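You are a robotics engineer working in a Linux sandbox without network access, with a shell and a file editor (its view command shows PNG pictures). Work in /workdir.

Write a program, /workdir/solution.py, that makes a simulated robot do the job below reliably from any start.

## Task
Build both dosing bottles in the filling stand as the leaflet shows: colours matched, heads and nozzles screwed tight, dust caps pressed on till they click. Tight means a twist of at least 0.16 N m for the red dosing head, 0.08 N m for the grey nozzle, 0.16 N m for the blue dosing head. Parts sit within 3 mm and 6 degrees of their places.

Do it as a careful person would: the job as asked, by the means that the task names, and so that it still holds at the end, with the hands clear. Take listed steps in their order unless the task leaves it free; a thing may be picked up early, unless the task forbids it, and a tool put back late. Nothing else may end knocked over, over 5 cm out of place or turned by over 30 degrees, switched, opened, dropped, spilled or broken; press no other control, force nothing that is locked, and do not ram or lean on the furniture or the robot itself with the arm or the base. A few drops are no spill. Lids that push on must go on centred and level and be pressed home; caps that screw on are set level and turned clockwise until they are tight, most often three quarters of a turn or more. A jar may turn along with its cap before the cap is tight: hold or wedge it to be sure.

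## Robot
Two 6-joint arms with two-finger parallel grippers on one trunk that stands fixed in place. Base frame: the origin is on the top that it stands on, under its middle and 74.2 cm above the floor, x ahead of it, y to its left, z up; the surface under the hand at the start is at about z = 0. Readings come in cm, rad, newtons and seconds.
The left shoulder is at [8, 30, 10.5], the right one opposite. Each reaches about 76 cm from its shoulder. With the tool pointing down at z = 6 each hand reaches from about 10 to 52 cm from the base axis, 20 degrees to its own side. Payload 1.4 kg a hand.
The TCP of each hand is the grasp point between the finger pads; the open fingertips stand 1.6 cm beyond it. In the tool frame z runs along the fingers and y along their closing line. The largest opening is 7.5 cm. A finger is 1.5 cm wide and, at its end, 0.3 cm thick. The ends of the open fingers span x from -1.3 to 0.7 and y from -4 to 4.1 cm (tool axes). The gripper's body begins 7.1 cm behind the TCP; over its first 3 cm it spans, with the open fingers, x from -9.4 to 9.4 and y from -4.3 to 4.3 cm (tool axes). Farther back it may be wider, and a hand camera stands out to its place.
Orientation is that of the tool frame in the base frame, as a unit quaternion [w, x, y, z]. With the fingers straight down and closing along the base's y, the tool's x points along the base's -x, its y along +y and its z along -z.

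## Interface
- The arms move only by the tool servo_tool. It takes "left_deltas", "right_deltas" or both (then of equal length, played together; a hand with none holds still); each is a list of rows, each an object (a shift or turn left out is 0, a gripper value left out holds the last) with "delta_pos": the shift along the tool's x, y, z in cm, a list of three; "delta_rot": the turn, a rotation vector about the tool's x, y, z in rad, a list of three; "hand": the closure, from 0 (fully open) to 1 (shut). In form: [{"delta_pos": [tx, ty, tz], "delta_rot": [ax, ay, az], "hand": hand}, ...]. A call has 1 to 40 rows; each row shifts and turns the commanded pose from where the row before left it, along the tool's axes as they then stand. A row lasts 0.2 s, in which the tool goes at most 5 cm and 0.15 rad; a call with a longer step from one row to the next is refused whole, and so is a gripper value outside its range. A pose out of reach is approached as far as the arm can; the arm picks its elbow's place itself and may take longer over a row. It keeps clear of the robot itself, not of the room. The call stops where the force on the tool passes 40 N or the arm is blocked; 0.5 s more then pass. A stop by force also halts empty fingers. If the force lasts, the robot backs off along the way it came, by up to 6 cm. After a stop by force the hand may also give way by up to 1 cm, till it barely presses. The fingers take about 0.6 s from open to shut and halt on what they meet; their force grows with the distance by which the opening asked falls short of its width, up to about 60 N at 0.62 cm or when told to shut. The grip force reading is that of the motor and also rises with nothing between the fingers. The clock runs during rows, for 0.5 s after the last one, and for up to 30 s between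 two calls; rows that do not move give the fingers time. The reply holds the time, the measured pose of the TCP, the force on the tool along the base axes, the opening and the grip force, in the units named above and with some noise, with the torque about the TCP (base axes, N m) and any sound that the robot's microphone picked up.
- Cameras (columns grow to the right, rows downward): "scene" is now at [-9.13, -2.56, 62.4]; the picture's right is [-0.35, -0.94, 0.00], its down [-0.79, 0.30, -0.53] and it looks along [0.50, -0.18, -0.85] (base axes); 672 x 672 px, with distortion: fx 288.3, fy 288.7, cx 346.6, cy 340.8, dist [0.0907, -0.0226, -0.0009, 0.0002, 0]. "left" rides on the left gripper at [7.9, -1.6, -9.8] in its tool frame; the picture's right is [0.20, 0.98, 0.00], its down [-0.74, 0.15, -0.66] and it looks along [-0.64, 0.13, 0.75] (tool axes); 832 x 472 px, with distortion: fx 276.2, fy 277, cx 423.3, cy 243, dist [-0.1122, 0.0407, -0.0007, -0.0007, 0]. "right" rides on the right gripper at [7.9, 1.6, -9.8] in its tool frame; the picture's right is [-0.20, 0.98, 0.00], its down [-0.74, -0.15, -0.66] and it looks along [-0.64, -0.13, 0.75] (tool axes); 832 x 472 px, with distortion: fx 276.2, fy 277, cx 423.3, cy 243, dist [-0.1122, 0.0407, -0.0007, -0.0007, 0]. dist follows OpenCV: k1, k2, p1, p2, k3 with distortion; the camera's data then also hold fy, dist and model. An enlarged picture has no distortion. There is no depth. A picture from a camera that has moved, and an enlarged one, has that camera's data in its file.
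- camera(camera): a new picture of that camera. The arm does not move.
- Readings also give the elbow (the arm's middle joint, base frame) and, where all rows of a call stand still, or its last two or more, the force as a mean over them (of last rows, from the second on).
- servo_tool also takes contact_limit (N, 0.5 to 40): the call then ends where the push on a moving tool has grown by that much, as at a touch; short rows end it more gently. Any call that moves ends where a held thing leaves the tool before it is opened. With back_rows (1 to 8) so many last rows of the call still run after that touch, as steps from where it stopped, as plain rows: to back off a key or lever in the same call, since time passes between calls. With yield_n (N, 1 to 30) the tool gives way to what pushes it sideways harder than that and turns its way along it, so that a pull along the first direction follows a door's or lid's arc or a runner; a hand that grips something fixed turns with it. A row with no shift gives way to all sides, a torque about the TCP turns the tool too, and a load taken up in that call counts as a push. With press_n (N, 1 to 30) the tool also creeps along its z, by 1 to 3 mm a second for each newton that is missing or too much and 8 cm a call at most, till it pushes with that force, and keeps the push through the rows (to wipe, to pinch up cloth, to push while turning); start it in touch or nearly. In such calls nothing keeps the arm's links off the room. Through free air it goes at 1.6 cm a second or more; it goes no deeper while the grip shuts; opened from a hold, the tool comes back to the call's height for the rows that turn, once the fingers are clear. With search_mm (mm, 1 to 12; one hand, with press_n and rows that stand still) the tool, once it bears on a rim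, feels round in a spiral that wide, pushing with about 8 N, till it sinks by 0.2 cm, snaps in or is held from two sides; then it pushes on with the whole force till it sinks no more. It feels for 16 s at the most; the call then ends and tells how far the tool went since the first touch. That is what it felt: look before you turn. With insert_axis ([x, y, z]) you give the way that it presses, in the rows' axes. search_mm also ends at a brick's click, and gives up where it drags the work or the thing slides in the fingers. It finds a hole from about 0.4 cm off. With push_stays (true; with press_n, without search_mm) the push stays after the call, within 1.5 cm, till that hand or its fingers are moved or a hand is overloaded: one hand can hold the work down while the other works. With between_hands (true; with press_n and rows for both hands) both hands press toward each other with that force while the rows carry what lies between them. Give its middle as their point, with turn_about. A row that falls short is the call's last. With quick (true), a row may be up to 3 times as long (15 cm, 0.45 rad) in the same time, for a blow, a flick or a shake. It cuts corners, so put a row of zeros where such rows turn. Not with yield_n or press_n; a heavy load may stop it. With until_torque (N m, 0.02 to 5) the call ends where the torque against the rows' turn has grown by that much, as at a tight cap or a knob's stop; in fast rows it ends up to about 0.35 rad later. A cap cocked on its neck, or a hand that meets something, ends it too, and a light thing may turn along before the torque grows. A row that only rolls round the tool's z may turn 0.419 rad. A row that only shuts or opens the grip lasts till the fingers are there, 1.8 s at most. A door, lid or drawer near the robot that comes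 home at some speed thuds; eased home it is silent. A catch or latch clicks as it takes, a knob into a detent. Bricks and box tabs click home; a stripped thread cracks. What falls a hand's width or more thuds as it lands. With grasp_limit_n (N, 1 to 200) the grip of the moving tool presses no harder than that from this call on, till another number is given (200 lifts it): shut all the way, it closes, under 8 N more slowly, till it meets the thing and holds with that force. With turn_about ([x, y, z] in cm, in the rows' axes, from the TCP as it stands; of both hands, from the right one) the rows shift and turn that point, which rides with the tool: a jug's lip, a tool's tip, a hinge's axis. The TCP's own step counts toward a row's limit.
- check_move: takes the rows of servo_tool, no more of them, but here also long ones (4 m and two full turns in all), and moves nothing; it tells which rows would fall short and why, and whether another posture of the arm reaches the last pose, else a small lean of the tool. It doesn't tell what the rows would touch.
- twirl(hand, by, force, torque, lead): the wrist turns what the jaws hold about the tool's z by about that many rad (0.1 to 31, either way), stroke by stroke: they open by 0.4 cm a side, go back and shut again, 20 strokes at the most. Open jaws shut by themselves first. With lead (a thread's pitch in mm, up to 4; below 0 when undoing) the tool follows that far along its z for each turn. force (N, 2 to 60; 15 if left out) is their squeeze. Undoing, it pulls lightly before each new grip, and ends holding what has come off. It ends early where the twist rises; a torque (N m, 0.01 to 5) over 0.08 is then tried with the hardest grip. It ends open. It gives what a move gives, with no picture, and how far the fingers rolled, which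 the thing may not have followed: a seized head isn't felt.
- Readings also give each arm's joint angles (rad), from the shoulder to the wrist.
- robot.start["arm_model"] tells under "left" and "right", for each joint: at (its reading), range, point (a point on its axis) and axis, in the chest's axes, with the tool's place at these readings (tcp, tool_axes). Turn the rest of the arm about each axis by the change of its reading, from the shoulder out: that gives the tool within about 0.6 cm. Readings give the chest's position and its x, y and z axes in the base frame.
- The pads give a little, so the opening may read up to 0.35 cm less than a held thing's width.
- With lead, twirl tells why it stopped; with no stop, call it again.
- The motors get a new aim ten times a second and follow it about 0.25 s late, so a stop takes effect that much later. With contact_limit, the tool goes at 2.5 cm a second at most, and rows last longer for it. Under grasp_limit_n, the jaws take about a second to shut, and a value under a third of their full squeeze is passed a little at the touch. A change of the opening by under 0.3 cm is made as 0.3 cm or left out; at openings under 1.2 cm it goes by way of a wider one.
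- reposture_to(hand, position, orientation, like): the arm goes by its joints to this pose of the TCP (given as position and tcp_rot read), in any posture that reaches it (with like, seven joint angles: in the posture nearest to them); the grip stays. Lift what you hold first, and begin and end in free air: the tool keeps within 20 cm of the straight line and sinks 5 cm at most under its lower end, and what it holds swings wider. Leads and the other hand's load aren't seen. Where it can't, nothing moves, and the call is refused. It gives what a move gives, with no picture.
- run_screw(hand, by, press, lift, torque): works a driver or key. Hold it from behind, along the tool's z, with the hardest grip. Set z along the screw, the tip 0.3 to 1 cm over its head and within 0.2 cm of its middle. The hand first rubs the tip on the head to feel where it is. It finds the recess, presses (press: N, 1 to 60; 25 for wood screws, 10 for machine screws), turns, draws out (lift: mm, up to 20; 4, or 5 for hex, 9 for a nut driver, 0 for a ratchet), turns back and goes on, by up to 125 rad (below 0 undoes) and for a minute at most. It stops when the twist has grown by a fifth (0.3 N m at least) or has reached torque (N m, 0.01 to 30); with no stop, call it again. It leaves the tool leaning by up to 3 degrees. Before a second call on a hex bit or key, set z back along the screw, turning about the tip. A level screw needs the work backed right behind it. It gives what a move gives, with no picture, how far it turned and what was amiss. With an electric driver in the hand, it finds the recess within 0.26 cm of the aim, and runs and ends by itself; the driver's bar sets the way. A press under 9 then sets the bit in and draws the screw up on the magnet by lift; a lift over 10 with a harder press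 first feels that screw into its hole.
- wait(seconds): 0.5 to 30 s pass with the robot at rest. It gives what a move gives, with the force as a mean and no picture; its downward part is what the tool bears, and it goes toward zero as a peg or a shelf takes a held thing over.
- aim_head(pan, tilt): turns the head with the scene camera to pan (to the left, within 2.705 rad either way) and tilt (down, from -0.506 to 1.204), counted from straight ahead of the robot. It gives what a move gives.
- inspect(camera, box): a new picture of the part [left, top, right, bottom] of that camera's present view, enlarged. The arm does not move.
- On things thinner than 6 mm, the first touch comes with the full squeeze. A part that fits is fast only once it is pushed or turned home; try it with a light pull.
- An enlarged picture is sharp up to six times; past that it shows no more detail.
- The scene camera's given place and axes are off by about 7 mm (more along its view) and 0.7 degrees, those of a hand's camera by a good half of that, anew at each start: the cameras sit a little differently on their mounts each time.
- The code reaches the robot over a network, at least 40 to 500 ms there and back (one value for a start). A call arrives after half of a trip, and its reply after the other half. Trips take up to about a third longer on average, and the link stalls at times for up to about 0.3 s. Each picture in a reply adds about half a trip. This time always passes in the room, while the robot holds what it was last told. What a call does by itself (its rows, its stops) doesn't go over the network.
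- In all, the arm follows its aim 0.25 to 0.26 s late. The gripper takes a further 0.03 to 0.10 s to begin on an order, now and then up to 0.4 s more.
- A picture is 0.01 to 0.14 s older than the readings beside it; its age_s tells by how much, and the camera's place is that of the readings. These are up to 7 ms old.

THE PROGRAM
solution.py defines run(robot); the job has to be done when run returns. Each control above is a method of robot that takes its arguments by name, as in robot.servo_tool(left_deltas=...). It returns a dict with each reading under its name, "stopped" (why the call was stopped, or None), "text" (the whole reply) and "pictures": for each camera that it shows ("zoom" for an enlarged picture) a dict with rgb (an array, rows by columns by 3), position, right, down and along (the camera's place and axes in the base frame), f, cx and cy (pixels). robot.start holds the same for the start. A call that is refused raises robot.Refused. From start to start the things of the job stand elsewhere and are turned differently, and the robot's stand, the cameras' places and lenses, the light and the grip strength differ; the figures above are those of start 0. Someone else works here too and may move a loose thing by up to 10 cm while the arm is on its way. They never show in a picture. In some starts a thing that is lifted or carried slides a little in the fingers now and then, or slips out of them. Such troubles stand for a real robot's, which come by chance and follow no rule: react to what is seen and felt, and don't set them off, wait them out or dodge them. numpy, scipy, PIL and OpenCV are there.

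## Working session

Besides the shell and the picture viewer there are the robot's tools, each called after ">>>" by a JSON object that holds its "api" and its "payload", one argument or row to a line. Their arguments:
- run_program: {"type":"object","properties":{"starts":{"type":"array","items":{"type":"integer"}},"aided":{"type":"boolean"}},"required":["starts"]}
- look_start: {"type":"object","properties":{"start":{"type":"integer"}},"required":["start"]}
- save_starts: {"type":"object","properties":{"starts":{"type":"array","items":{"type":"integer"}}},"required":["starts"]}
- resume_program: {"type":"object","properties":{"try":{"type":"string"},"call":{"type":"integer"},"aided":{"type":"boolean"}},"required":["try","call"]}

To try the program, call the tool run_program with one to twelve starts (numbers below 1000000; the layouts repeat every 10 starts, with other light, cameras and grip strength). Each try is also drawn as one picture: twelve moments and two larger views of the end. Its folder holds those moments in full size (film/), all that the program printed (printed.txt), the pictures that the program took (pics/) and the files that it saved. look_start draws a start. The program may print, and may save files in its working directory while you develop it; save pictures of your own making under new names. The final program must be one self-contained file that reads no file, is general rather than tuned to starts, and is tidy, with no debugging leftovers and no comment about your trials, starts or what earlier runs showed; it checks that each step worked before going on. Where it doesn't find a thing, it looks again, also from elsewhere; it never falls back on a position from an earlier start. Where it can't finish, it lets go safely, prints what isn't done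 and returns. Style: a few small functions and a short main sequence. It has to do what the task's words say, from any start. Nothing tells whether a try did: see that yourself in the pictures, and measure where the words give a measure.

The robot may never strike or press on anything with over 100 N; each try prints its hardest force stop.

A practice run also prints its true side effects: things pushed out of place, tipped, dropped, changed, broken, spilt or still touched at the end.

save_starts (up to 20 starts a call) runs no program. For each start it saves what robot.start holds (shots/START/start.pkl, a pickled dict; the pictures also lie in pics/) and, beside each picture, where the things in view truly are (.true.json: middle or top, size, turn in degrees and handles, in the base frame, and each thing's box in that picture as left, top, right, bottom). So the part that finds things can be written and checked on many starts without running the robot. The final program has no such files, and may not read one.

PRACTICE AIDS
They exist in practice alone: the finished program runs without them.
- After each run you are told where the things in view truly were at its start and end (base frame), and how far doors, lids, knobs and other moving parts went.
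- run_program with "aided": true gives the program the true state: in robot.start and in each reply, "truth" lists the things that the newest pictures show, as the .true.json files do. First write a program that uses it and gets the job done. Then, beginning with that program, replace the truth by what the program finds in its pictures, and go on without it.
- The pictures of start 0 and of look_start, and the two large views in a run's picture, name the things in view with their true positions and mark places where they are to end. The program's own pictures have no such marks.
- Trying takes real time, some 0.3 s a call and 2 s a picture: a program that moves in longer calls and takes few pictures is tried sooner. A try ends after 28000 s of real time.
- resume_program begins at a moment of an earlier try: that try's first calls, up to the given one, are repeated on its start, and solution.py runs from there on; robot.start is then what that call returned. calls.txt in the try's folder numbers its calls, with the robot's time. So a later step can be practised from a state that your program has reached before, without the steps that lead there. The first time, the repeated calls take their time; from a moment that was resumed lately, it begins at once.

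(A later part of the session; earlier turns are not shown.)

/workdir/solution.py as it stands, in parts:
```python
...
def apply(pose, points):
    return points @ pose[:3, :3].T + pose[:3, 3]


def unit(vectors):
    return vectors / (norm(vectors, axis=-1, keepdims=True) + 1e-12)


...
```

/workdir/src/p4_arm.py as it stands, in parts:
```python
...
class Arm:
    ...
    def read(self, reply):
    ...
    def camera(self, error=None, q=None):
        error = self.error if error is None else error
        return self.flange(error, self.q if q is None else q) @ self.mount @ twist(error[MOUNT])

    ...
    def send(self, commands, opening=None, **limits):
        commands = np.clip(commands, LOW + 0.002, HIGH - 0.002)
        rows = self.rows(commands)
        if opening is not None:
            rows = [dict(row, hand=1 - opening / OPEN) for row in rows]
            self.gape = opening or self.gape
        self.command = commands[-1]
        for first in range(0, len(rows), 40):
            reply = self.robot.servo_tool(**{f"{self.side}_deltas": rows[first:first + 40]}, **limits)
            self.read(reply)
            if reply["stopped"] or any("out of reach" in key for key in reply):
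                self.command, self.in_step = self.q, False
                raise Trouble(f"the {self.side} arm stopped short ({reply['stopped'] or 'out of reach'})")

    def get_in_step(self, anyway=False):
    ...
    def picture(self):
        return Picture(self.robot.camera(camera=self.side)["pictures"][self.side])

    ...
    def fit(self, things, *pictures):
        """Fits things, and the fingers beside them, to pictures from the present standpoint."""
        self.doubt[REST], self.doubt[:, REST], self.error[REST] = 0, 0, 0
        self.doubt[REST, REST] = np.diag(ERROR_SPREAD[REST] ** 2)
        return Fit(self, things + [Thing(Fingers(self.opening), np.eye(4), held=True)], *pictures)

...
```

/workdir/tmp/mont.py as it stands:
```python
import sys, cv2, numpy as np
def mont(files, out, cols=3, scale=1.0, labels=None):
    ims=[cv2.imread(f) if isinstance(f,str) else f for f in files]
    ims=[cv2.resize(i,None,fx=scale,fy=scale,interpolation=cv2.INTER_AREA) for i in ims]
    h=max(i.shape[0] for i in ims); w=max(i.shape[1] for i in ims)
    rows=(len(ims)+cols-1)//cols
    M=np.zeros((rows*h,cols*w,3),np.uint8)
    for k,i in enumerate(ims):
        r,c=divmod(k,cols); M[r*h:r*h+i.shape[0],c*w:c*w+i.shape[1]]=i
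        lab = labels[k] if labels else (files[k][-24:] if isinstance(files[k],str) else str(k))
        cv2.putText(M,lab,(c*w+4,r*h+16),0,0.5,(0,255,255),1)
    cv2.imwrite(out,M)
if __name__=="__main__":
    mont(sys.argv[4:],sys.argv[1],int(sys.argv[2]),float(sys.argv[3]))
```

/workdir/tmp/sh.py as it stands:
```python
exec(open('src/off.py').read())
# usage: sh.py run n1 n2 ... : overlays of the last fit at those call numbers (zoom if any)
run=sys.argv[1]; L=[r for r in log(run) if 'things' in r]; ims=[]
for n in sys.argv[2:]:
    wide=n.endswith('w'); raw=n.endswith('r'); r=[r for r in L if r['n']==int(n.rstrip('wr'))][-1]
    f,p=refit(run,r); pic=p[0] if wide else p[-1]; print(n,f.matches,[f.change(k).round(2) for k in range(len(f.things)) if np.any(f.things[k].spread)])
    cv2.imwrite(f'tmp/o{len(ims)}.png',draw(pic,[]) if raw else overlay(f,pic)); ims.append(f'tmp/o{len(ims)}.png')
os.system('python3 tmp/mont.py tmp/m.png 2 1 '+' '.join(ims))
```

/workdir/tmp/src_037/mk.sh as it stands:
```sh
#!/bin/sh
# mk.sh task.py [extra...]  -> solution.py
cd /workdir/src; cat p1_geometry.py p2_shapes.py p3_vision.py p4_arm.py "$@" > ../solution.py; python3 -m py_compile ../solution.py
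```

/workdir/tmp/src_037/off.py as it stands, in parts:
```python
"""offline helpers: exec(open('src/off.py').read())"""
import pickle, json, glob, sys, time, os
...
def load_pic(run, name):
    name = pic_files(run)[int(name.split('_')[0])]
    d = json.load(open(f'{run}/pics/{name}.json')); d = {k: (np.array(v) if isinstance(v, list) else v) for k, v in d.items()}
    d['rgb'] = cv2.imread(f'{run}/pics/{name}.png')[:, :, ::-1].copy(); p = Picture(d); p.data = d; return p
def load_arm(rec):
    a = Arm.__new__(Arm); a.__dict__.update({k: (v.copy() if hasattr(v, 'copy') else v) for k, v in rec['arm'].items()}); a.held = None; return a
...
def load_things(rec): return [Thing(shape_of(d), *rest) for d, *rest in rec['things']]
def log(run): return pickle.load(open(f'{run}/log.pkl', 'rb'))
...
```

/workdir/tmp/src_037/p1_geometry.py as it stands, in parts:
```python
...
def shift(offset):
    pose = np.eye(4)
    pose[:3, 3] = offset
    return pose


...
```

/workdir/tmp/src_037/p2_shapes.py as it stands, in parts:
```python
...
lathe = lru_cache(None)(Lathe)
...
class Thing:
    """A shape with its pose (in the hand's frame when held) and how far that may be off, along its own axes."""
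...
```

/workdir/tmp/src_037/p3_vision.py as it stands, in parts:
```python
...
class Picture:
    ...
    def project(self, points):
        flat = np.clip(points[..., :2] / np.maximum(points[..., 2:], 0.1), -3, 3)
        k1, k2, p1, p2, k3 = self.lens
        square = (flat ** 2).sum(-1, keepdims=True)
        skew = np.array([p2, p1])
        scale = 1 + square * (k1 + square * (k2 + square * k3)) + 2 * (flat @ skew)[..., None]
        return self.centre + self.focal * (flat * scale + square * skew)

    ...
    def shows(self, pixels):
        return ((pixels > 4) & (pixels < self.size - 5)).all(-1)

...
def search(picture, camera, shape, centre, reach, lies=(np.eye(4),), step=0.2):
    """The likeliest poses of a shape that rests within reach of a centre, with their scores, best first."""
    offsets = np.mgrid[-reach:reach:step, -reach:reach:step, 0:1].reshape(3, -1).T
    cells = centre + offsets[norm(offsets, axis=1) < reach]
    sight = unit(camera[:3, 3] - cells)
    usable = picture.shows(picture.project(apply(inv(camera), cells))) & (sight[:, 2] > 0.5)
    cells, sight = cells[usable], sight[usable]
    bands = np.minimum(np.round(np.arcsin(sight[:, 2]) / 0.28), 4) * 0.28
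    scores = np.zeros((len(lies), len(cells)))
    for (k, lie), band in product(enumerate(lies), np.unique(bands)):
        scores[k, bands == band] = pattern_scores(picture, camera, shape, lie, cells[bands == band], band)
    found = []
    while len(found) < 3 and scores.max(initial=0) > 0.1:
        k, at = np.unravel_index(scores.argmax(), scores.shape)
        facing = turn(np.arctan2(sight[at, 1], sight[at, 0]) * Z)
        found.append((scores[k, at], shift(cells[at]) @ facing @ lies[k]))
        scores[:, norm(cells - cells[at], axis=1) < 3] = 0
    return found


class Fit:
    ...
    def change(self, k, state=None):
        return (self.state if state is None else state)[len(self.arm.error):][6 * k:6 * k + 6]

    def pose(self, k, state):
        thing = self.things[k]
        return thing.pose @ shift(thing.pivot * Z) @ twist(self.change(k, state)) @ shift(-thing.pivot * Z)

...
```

View /workdir/tmp/m.png

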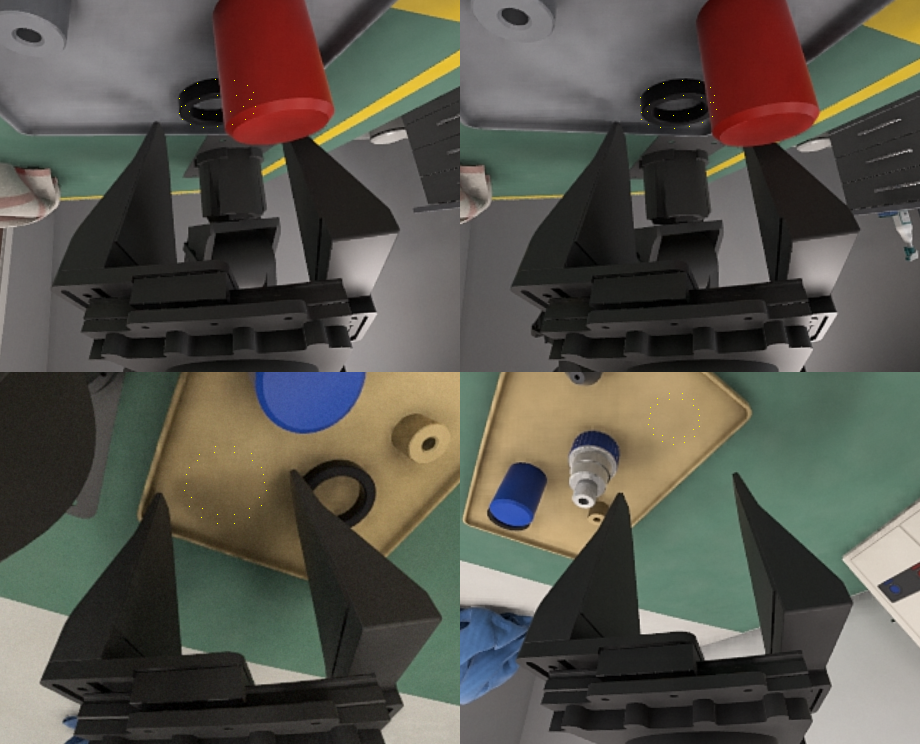

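```bash
cd /workdir; sed -i 's/(sight\[:, 2\] > 0.5)/(sight[:, 2] > 0.35)/' src/p3_vision.py; python3 - <<'E'
exec(open('src/off.py').read())
ims=[]
run='runs/042_start160'; L=log(run)
for n in (1046,1127,1207,1280,1360,1432):
    r=[x for x in L if x['n']==n and 'things' not in x][0]
    prev=[x for x in L if x['n']<n and 'things' in x][-1]
    a=load_arm(r); p=load_pic(run,r['pics'][0]); 
    th=load_things(prev)[0]; place=th.place+th.pose[:3,:3]@prev['state'][33:36]
    sh=lathe('red',('collar',0))
    hits=search(p,a.camera(),sh,place,1.,step=.1)
    print(n,[(round(s,2),(q[:3,3]-place).round(2)) for s,q in hits])
    sp=(0.2, 0.2, 0.02, 0.005, 0.005, 0)
    f=a.fit([Thing(sh,shift(place),sp)],p); print('   alone',f.matches,f.change(0).round(2))
    cap=Thing(lathe('red',('cap',0)),shift([12.2,12.85,.4]),sp)
    f=a.fit([Thing(sh,shift(place),sp),cap],p); print('   with cap',f.matches,f.change(0).round(2),f.change(1).round(2))
E
```

```text
1046 [(np.float64(0.2), array([ 0. , -0.1,  0. ]))]
   alone [0.476 0.708] [ 0.02 -0.09 -0.01 -0.   -0.    0.  ]
   with cap [0.775 0.918 0.937] [ 0.01 -0.01 -0.   -0.   -0.   -0.  ] [ 0.02 -0.1  -0.02 -0.    0.   -0.  ]
1127 [(np.float64(0.26), array([0.1, 0. , 0. ]))]
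   alone [0.531 0.738] [ 0.02 -0.04 -0.01 -0.   -0.   -0.  ]
   with cap [0.877 0.92  0.949] [ 0.    0.04 -0.   -0.   -0.   -0.  ] [ 0.04 -0.1  -0.02 -0.   -0.   -0.  ]
1207 [(np.float64(0.22), array([0. , 0.1, 0. ]))]
   alone [0.527 0.734] [-0.04  0.04 -0.   -0.   -0.    0.  ]
   with cap [0.832 0.914 0.941] [-0.05  0.1   0.   -0.   -0.    0.  ] [ 0.01 -0.07 -0.02 -0.   -0.    0.  ]
1280 [(np.float64(0.48), array([ 0.1, -0.2,  0. ]))]
   alone [0.606 0.69 ] [ 0.04 -0.13 -0.   -0.   -0.    0.  ]
   with cap [0.747 0.867 0.904] [ 0.01 -0.06 -0.   -0.   -0.    0.  ] [ 0.07 -0.08 -0.02 -0.   -0.    0.  ]
1360 [(np.float64(0.2), array([0.2, 0. , 0. ]))]
   alone [0.511 0.703] [ 0.08 -0.01 -0.   -0.   -0.   -0.  ]
   with cap [0.818 0.935 0.934] [ 0.07  0.06  0.   -0.   -0.    0.  ] [ 0.09 -0.09 -0.02 -0.   -0.    0.  ]
1432 [(np.float64(0.48), array([0.1, 0. , 0. ]))]
   alone [0.624 0.623] [ 0.04 -0.    0.   -0.    0.    0.  ]
   with cap [0.745 0.89  0.909] [ 0.02  0.07  0.   -0.    0.   -0.  ] [ 0.05 -0.09 -0.02 -0.   -0.    0.  ]
```

```bash
cd /workdir; cat tmp/ev.py; python3 tmp/ev.py runs/036_* runs/037_* runs/041_* runs/042_* 2>&1 | cut -c1-200 | head -50; sed -n 781,800p runs/042_start161/log.txt | cut -c1-220
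```

```text
import pickle,sys,numpy as np
# first sightings of each thing at a new low place
for run in sys.argv[1:]:
    L=pickle.load(open(run+'/log.pkl','rb')); seen={}; print('==',run)
    for r in L:
        for t in r.get('truth') or []:
            if 'centre' not in t or 'foot_top_z' not in t or t['name'] in ('towel','blue lab t-shirt'): continue
            c=np.array(t['centre']); lst=seen.setdefault(t['name'],[])
            if t['foot_top_z'][0]>0.6 and t['tilt']<20: continue
            if not any(np.linalg.norm(c-x)<1.0 for x in lst):
                if lst and (len(lst)>1 or t['name'] not in ('pin guide','dosing pin','hanger collar','grey nozzle')): print('  call',r['n'],t['name'],c,'z',t['foot_top_z'],'tilt',t['tilt'],'nearest earlier',min(lst,key=lambda x:np.linalg.norm(c-x)))
                lst.append(c)
== runs/036_start100
  call 127 dosing bottle leaflet [ 48.7 -12.9  13.3] z [0.0, 26.5] tilt 0 nearest earlier [ 46.2 -27.6  13.3]
  call 219 pin guide [14.8  7.3  1.5] z [0.4, 2.6] tilt 0 nearest earlier [10.5  4.9  1.5]
  call 219 cobalt oxide bottle [ 9.7 -0.3  2.4] z [-0.4, 5.1] tilt 90 nearest earlier [ 23.9 -55.3   5. ]
  call 219 grey nozzle [11.7 -3.6  1.7] z [0.4, 3.0] tilt 0 nearest earlier [10.5 -1.1  1.7]
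== runs/036_start101
  call 984 grey nozzle [ 18.8 -23.4   1.7] z [0.4, 3.0] tilt 0 nearest earlier [ 15.8 -16.2   1.7]
== runs/036_start102
  call 260 pin guide [ 16.8 -19.    1.5] z [0.4, 2.6] tilt 0 nearest earlier [ 16.3 -15.1   1.5]
  call 260 hanger collar [14.8 -1.4  0.8] z [0.4, 1.3] tilt 0 nearest earlier [15.2 -3.2  0.8]
  call 260 cobalt oxide bottle [16.  -9.8  4.2] z [-0.4, 8.7] tilt 63 nearest earlier [ 18.9 -76.1   5. ]
  call 260 red dust cap [15.8 -4.7  2.6] z [0.4, 4.7] tilt 2 nearest earlier [15.8 -9.1  2.5]
== runs/036_start103
  call 209 cobalt oxide bottle [ 17.3 -21.7   2.4] z [0.0, 4.7] tilt 90 nearest earlier [ 19. -75.   5.]
  call 209 grey nozzle [ 20.5 -22.8   1.7] z [0.4, 3.0] tilt 0 nearest earlier [ 16.2 -21.2   1.7]
== runs/036_start104
  call 234 pin guide [ 13.7 -13.    1.5] z [0.4, 2.6] tilt 0 nearest earlier [ 14.5 -14.    1.5]
  call 234 cobalt oxide bottle [ 18.6 -20.6   2.4] z [-0.4, 5.1] tilt 90 nearest earlier [ 18.2 -74.8   5. ]
  call 234 red dosing head [ 23.3 -21.5   3.1] z [0.4, 5.8] tilt 0 nearest earlier [ 21.3 -19.9   3.1]
== runs/036_start105
  call 210 cobalt oxide bottle [11.2  2.4  2.4] z [0.0, 4.8] tilt 90 nearest earlier [ 21.8 -65.8   5. ]
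  call 210 red dust cap [13.8  5.3  2.5] z [0.4, 4.6] tilt 0 nearest earlier [11.   1.7  2.5]
== runs/036_start106
  call 213 cobalt oxide bottle [ 12.7 -11.5   2.4] z [0.0, 4.7] tilt 90 nearest earlier [ 21.1 -63.5   5. ]
  call 213 grey nozzle [ 17.8 -14.    1.7] z [0.4, 3.0] tilt 0 nearest earlier [ 14.6 -11.    1.7]
== runs/036_start107
  call 222 cobalt oxide bottle [ 15.8 -21.4   2.9] z [-0.3, 6.1] tilt 84 nearest earlier [ 24.3 -73.6   5. ]
  call 222 grey nozzle [ 18.9 -22.7   1.7] z [0.4, 3.0] tilt 0 nearest earlier [ 17.4 -20.2   1.7]
== runs/036_start108
  call 216 pin guide [ 15.4 -17.6   1.5] z [0.4, 2.6] tilt 0 nearest earlier [ 14.6 -13.9   1.5]
  call 216 hanger collar [13.2 -0.8  0.8] z [0.4, 1.3] tilt 0 nearest earlier [13.4 -1.9  0.8]
  call 216 cobalt oxide bottle [12.9 -8.5  2.4] z [-0.4, 5.1] tilt 90 nearest earlier [ 16.6 -72.2   5. ]
  call 216 red dust cap [15.8 -3.3  2.5] z [0.4, 4.6] tilt 0 nearest earlier [14.  -7.9  2.5]
== runs/036_start109
  call 283 cobalt oxide bottle [ 22.3 -16.5   2.4] z [-0.4, 5.1] tilt 90 nearest earlier [ 18.6 -74.9   5. ]
== runs/037_start110
  call 127 dosing bottle leaflet [48.  -9.8 13.3] z [0.0, 26.5] tilt 0 nearest earlier [ 46.2 -27.6  13.3]
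== runs/037_start111
== runs/037_start112
  call 210 red dosing head [ 20.3 -15.3   3.1] z [0.4, 5.8] tilt 0 nearest earlier [ 23.4 -20.5   3.1]
== runs/037_start113
  call 110 blue dosing head [ 19.2 -63.    3.1] z [0.4, 5.8] tilt 0 nearest earlier [ 23.  -57.4   3.1]
== runs/037_start114
== runs/037_start115
== runs/037_start116
== runs/037_start117
== runs/037_start118
== runs/037_start119
== runs/037_start120
  call 146 dosing bottle leaflet [ 48.3 -10.8  13.3] z [0.0, 26.5] tilt 0 nearest earlier [ 46.2 -27.6  13.3]
1117 1793.0    sight None [31.96 20.97  0.36] tcp [31.33 21.08  4.75] F [0.  1.  0.8] Mz -0.02 open 6.25 | collar d[ 0.13 -0.03] z0.0 t180 y59.0
1118 1794.7    glide  miss [-0.11 -0.01  0.27] tcp [31.59 21.03  4.45] F [-2.3 -1.3  1.1] Mz 0.07 open 6.25
1119 1796.3    glide  miss [ 0.15 -0.    0.42] tcp [31.85 21.04  3.1 ] F [-2.  -0.3  3.9] Mz 0.04 open 6.25
1121 1796.3 fit collar 0.69 [ 0.11 -0.01 -0.03] [0.  0.1] | fingers 0.44 cam [-0.003  0.065 -0.078 -0.001 -0.    -0.   ]
1121 1796.3    sight None [31.97 20.95  0.32] tcp [31.85 21.04  3.12] F [-2.  -0.3  3.9] Mz 0.04 open 6.25 | collar d[ 0.11 -0.01] z0.0 t180 y59.0
1122 1798.5    glide  miss [ 0.18 -0.02  0.39] tcp [31.9  21.01  2.54] F [-1.9 -0.1  3.3] Mz 0.02 open 6.25
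1132 1808.2    settle miss [-0.05  0.06 -0.05]
1133 1810.2    grip tcp [31.67 21.08  2.1 ] F [-0.1 -0.2 -0.2] Mz 0.00 open 3.81
1134 1812.1    glide  miss [-0.37  0.09 -0.22] tcp [31.31 21.17  4.38] F [ 0.1 -0.7 -1.7] Mz 0.02 open 3.78 foot 2.60
1134 1812.1 >> insert red collar
1137 1818.0    glide  miss [-0.09 -0.05 -0.14] tcp [18.02  6.95 17.09] F [ 0.1 -0.4  0.7] Mz 0.03 open 3.81 foot 15.32
1140 1818.8 fit collar 0.90 [ 0.12  0.   -0.03] [-0.  -0.5] | head* 0.62 [ 0.08 -0.02  0.01] [-0.1 -0. ] | stand 0.94 | head* 0.75 [-0.03 -0.05  0.02] [0.3 0.1] | fingers 0.44 cam [-0.027 -0.036 -0.007 -0.001 -0.001 -0.0
1140 1818.8 fit collar 0.99 [ 0.17  0.01 -0.09] [-0.  -1.2] | head* 0.62 [ 0.08 -0.02  0.01] [-0.1 -0. ] | stand 0.94 | head* 0.75 [-0.03 -0.05  0.02] [0.3 0.1] | fingers 0.44 cam [-0.027 -0.036 -0.008 -0.001 -0.001 -0.0
1140 1818.8    look_at_stack held [-0.18   0.012  1.921  0.004  0.149  0.002] foot-axis [ 0.03 -0.16 15.12] | bottle d[-0.05  0.07] z0.8 t0 y154.0; guide d[ 0.06 -0.03] z9.0 t0 y164.0; pin d[ 0.06 -0.03] z8.6 t0 y171.0; 
1141 1821.8    glide  miss [-0.01 -0.03  0.12] tcp [17.98  7.01 15.1 ] F [ 1.2 -1.4  0.6] Mz -0.01 open 3.81 foot 13.23
1143 1821.8 fit collar 0.93 [ 0.    0.   -0.01] [-0.1  0. ] | head* 0.69 [ 0.1  -0.04  0.01] [-0.  -0.1] | stand 0.74 | head* 0.81 [0.01 0.   0.01] [ 0.4 -0.2] | fingers 0.43 cam [-0.027 -0.041  0.034  0.001 -0.002 -0.00
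1143 1821.8 fit collar 0.92 [-0.01  0.    0.  ] [-0.1  0.3] | head* 0.69 [ 0.1  -0.04  0.01] [-0.  -0.1] | stand 0.74 | head* 0.81 [0.01 0.   0.01] [ 0.4 -0.2] | fingers 0.43 cam [-0.027 -0.041  0.035  0.001 -0.002 -0.00
1143 1821.8    look_at_stack held [-0.179  0.014  1.93   0.005  0.15   0.002] foot-axis [ 0.03 -0.04 13.17] | bottle d[-0.03  0.08] z0.8 t0 y154.0; guide d[ 0.07 -0.02] z9.0 t0 y164.0; pin d[ 0.07 -0.02] z8.6 t0 y171.0; 
1156 1835.5    settle miss [ 0.02 -0.02  0.15]
1157 1836.6    dip foot [18.29  6.62 12.2 ] tcp [18.07  6.93 14.1 ] F [-0.6  0.4  0.5] Mz -0.02 open 3.78
```

```bash
cd /workdir; python3 tmp/sh.py runs/042_start161 1077w 1117w 1121w 1143w; grep -E " fit " runs/042_start161/log.txt | sed -E 's/^ *([0-9]+) .*fingers ([0-9.]+).*/\1:\2/' | tr '\n' ' '
```

```text
1077w [0.849 0.275] [array([ 0.01,  0.08, -0.01,  0.  , -0.  , -0.  ])]
1117w [0.667 0.212] [array([ 0.23, -0.02, -0.04,  0.  ,  0.  ,  0.  ])]
1121w [0.689 0.438] [array([ 0.11, -0.01, -0.03,  0.  ,  0.  , -0.  ])]
1143w [0.922 0.691 0.743 0.812 0.43 ] [array([-0.01,  0.  ,  0.  , -0.  ,  0.01,  0.  ]), array([ 0.1 , -0.04,  0.01, -0.  , -0.  ,  0.  ]), array([ 0.01,  0.  ,  0.01,  0.01, -0.  , -0.  ])]
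59:0.95 64:0.97 69:1.00 74:1.00 79:0.97 84:0.88 89:0.79 94:0.99 99:0.99 104:0.93 109:0.99 114:1.00 167:1.00 172:0.98 177:1.00 182:0.99 187:0.84 192:0.92 197:1.00 202:1.00 207:1.00 212:1.00 217:0.95 222:1.00 249:0.17 253:0.58 263:0.93 263:0.91 266:0.94 266:0.93 275:0.23 284:0.84 288:0.81 298:0.94 298:0.94 315:0.92 335:0.85 339:0.85 349:0.93 349:0.93 352:0.93 352:0.93 361:0.94 361:0.93 364:0.93 364:0.93 373:0.89 389:0.95 393:0.57 406:1.00 406:1.00 420:0.89 420:0.89 448:0.88 452:0.58 462:0.83 462:0.81 465:1.00 465:1.00 474:0.58 490:0.95 494:0.97 505:0.90 505:0.88 508:0.77 508:0.77 517:0.93 522:0.98 527:0.97 535:0.48 539:0.47 549:0.81 549:0.81 565:0.97 585:0.88 589:0.53 597:0.97 617:0.90 621:0.55 631:0.82 631:0.82 634:0.81 634:0.78 649:0.67 658:0.95 662:0.98 672:0.95 672:0.91 685:0.93 706:0.92 710:0.64 720:0.96 720:0.96 723:0.89 723:0.89 732:0.88 740:0.10 744:0.44 754:0.83 754:0.80 757:0.77 757:0.77 835:0.40 852:0.34 860:0.87 864:0.66 874:0.89 874:0.89 898:0.90 918:1.00 922:0.79 932:0.87 932:0.87 935:0.89 935:0.89 1012:0.94 1021:1.00 1025:0.30 1037:0.32 1037:0.32 1052:0.98 1073:0.99 1077:0.27 1097:0.98 1117:0.21 1121:0.44 1140:0.44 1140:0.44 1143:0.43 1143:0.43 1163:0.16 1291:0.94 1299:0.93 1463:0.90 1474:0.94 1494:0.98 1498:0.72 1509:1.00 1509:1.00 1512:0.99 1512:1.00 1526:1.00 1538:0.44 1542:0.43 1553:0.95 1553:0.89 1568:0.95 1568:0.95 1592:0.17 1596:0.36 1606:0.83 1606:0.83 1609:0.83 1609:0.83 1714:0.39 1726:0.92 1730:0.87 1740:0.99 1740:0.99 1743:0.98 1743:0.98 1834:1.00 1850:0.99 1866:0.18 1870:0.28 1880:0.85 1880:0.85 1894:0.97 1922:0.24 1926:0.52 1939:0.86 1939:0.86 1942:0.87 1942:0.86 1959:0.27 1999:0.82 2003:0.60 2013:0.89 2013:0.89 2016:0.90 2016:0.90 2031:0.78 2036:0.78 2041:0.76 
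```

View /workdir/tmp/m.png

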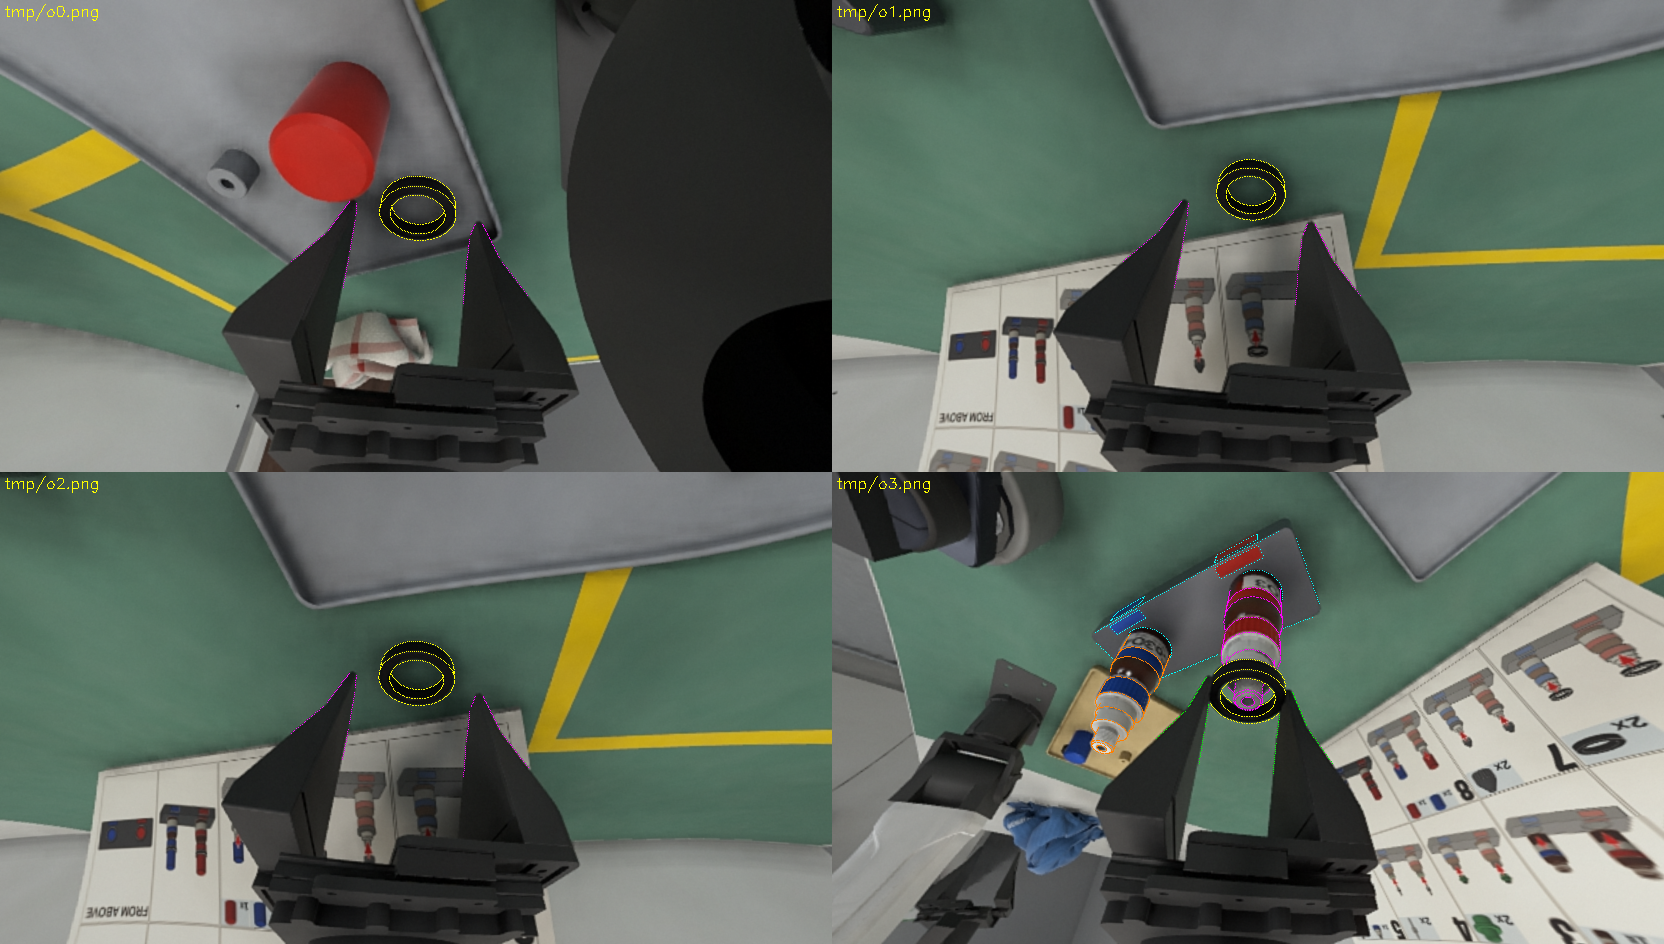

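```bash
cd /workdir; python3 - <<'E'
p='src/p3_vision.py'; s=open(p).read()
s=s.replace('''    sight = unit(camera[:3, 3] - cells)
    usable = picture.shows(picture.project(apply(inv(camera), cells))) & (sight[:, 2] > 0.35)
    cells, sight = cells[usable], sight[usable]
''','''    cells = cells[picture.shows(picture.project(apply(inv(camera), cells))) & (norm(camera[:3, 3] - cells, axis=1) < 48)]
    sight = unit(camera[:3, 3] - cells)
''')
s=s.replace('''    cells = cells[picture.shows(picture.project(apply(inv(camera), cells))) & (norm(camera[:3, 3] - cells, axis=1) < 48)]
''','''    in_camera = apply(inv(camera), cells)
    cells = cells[picture.shows(picture.project(in_camera)) & (norm(in_camera, axis=1) < 48)]
''')
open(p,'w').write(s)
p='src/p4_arm.py'; s=open(p).read()
s=s.replace('''                self.command, self.in_step = self.q, False
''','''                self.command, self.in_step = self.q, False
                self.held = None if "left the tool" in str(reply["stopped"]) else self.held
''')
open(p,'w').write(s)
E
python3 - <<'E'
exec(open('/workdir/src/off.py').read())
run='/workdir/runs/042_start160'; L=log(run)
print([ (r['n'],load_arm(r).camera()[2,3].round(1)) for r in L if 'things' not in r][:45])
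E
sh src/mk.sh p5_bench.py p6_job.py; awk 'length>120' solution.py; python3 -m pyflakes solution.py; wc -l solution.py
```

```text
[(11, np.float64(25.8)), (14, np.float64(25.9)), (17, np.float64(25.9)), (20, np.float64(25.9)), (23, np.float64(25.8)), (26, np.float64(25.9)), (29, np.float64(25.8)), (35, np.float64(25.9)), (38, np.float64(25.9)), (41, np.float64(25.9)), (44, np.float64(25.8)), (47, np.float64(26.0)), (50, np.float64(25.9)), (53, np.float64(26.0)), (59, np.float64(21.0)), (62, np.float64(21.2)), (65, np.float64(21.1)), (68, np.float64(21.1)), (71, np.float64(21.2)), (74, np.float64(21.1)), (77, np.float64(21.1)), (80, np.float64(21.1)), (83, np.float64(21.1)), (86, np.float64(21.2)), (91, np.float64(24.9)), (92, np.float64(24.9)), (97, np.float64(23.8)), (102, np.float64(23.2)), (107, np.float64(23.4)), (112, np.float64(21.8)), (117, np.float64(22.7)), (122, np.float64(21.7)), (127, np.float64(23.1)), (132, np.float64(23.2)), (137, np.float64(26.2)), (142, np.float64(26.3)), (147, np.float64(24.2)), (152, np.float64(22.7)), (157, np.float64(22.6)), (162, np.float64(22.8)), (167, np.float64(22.7)), (172, np.float64(22.7)), (177, np.float64(22.6)), (184, np.float64(20.6)), (188, np.float64(14.2))]
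1265 solution.py
python3.13: No module named pyflakes
```

```bash
cd /workdir; sed -i 's/(norm(in_camera, axis=1) < 48)/(norm(in_camera, axis=1) < 52)/' src/p3_vision.py; sh src/mk.sh p5_bench.py p6_job.py debug.py
```

```text
(no output)
```

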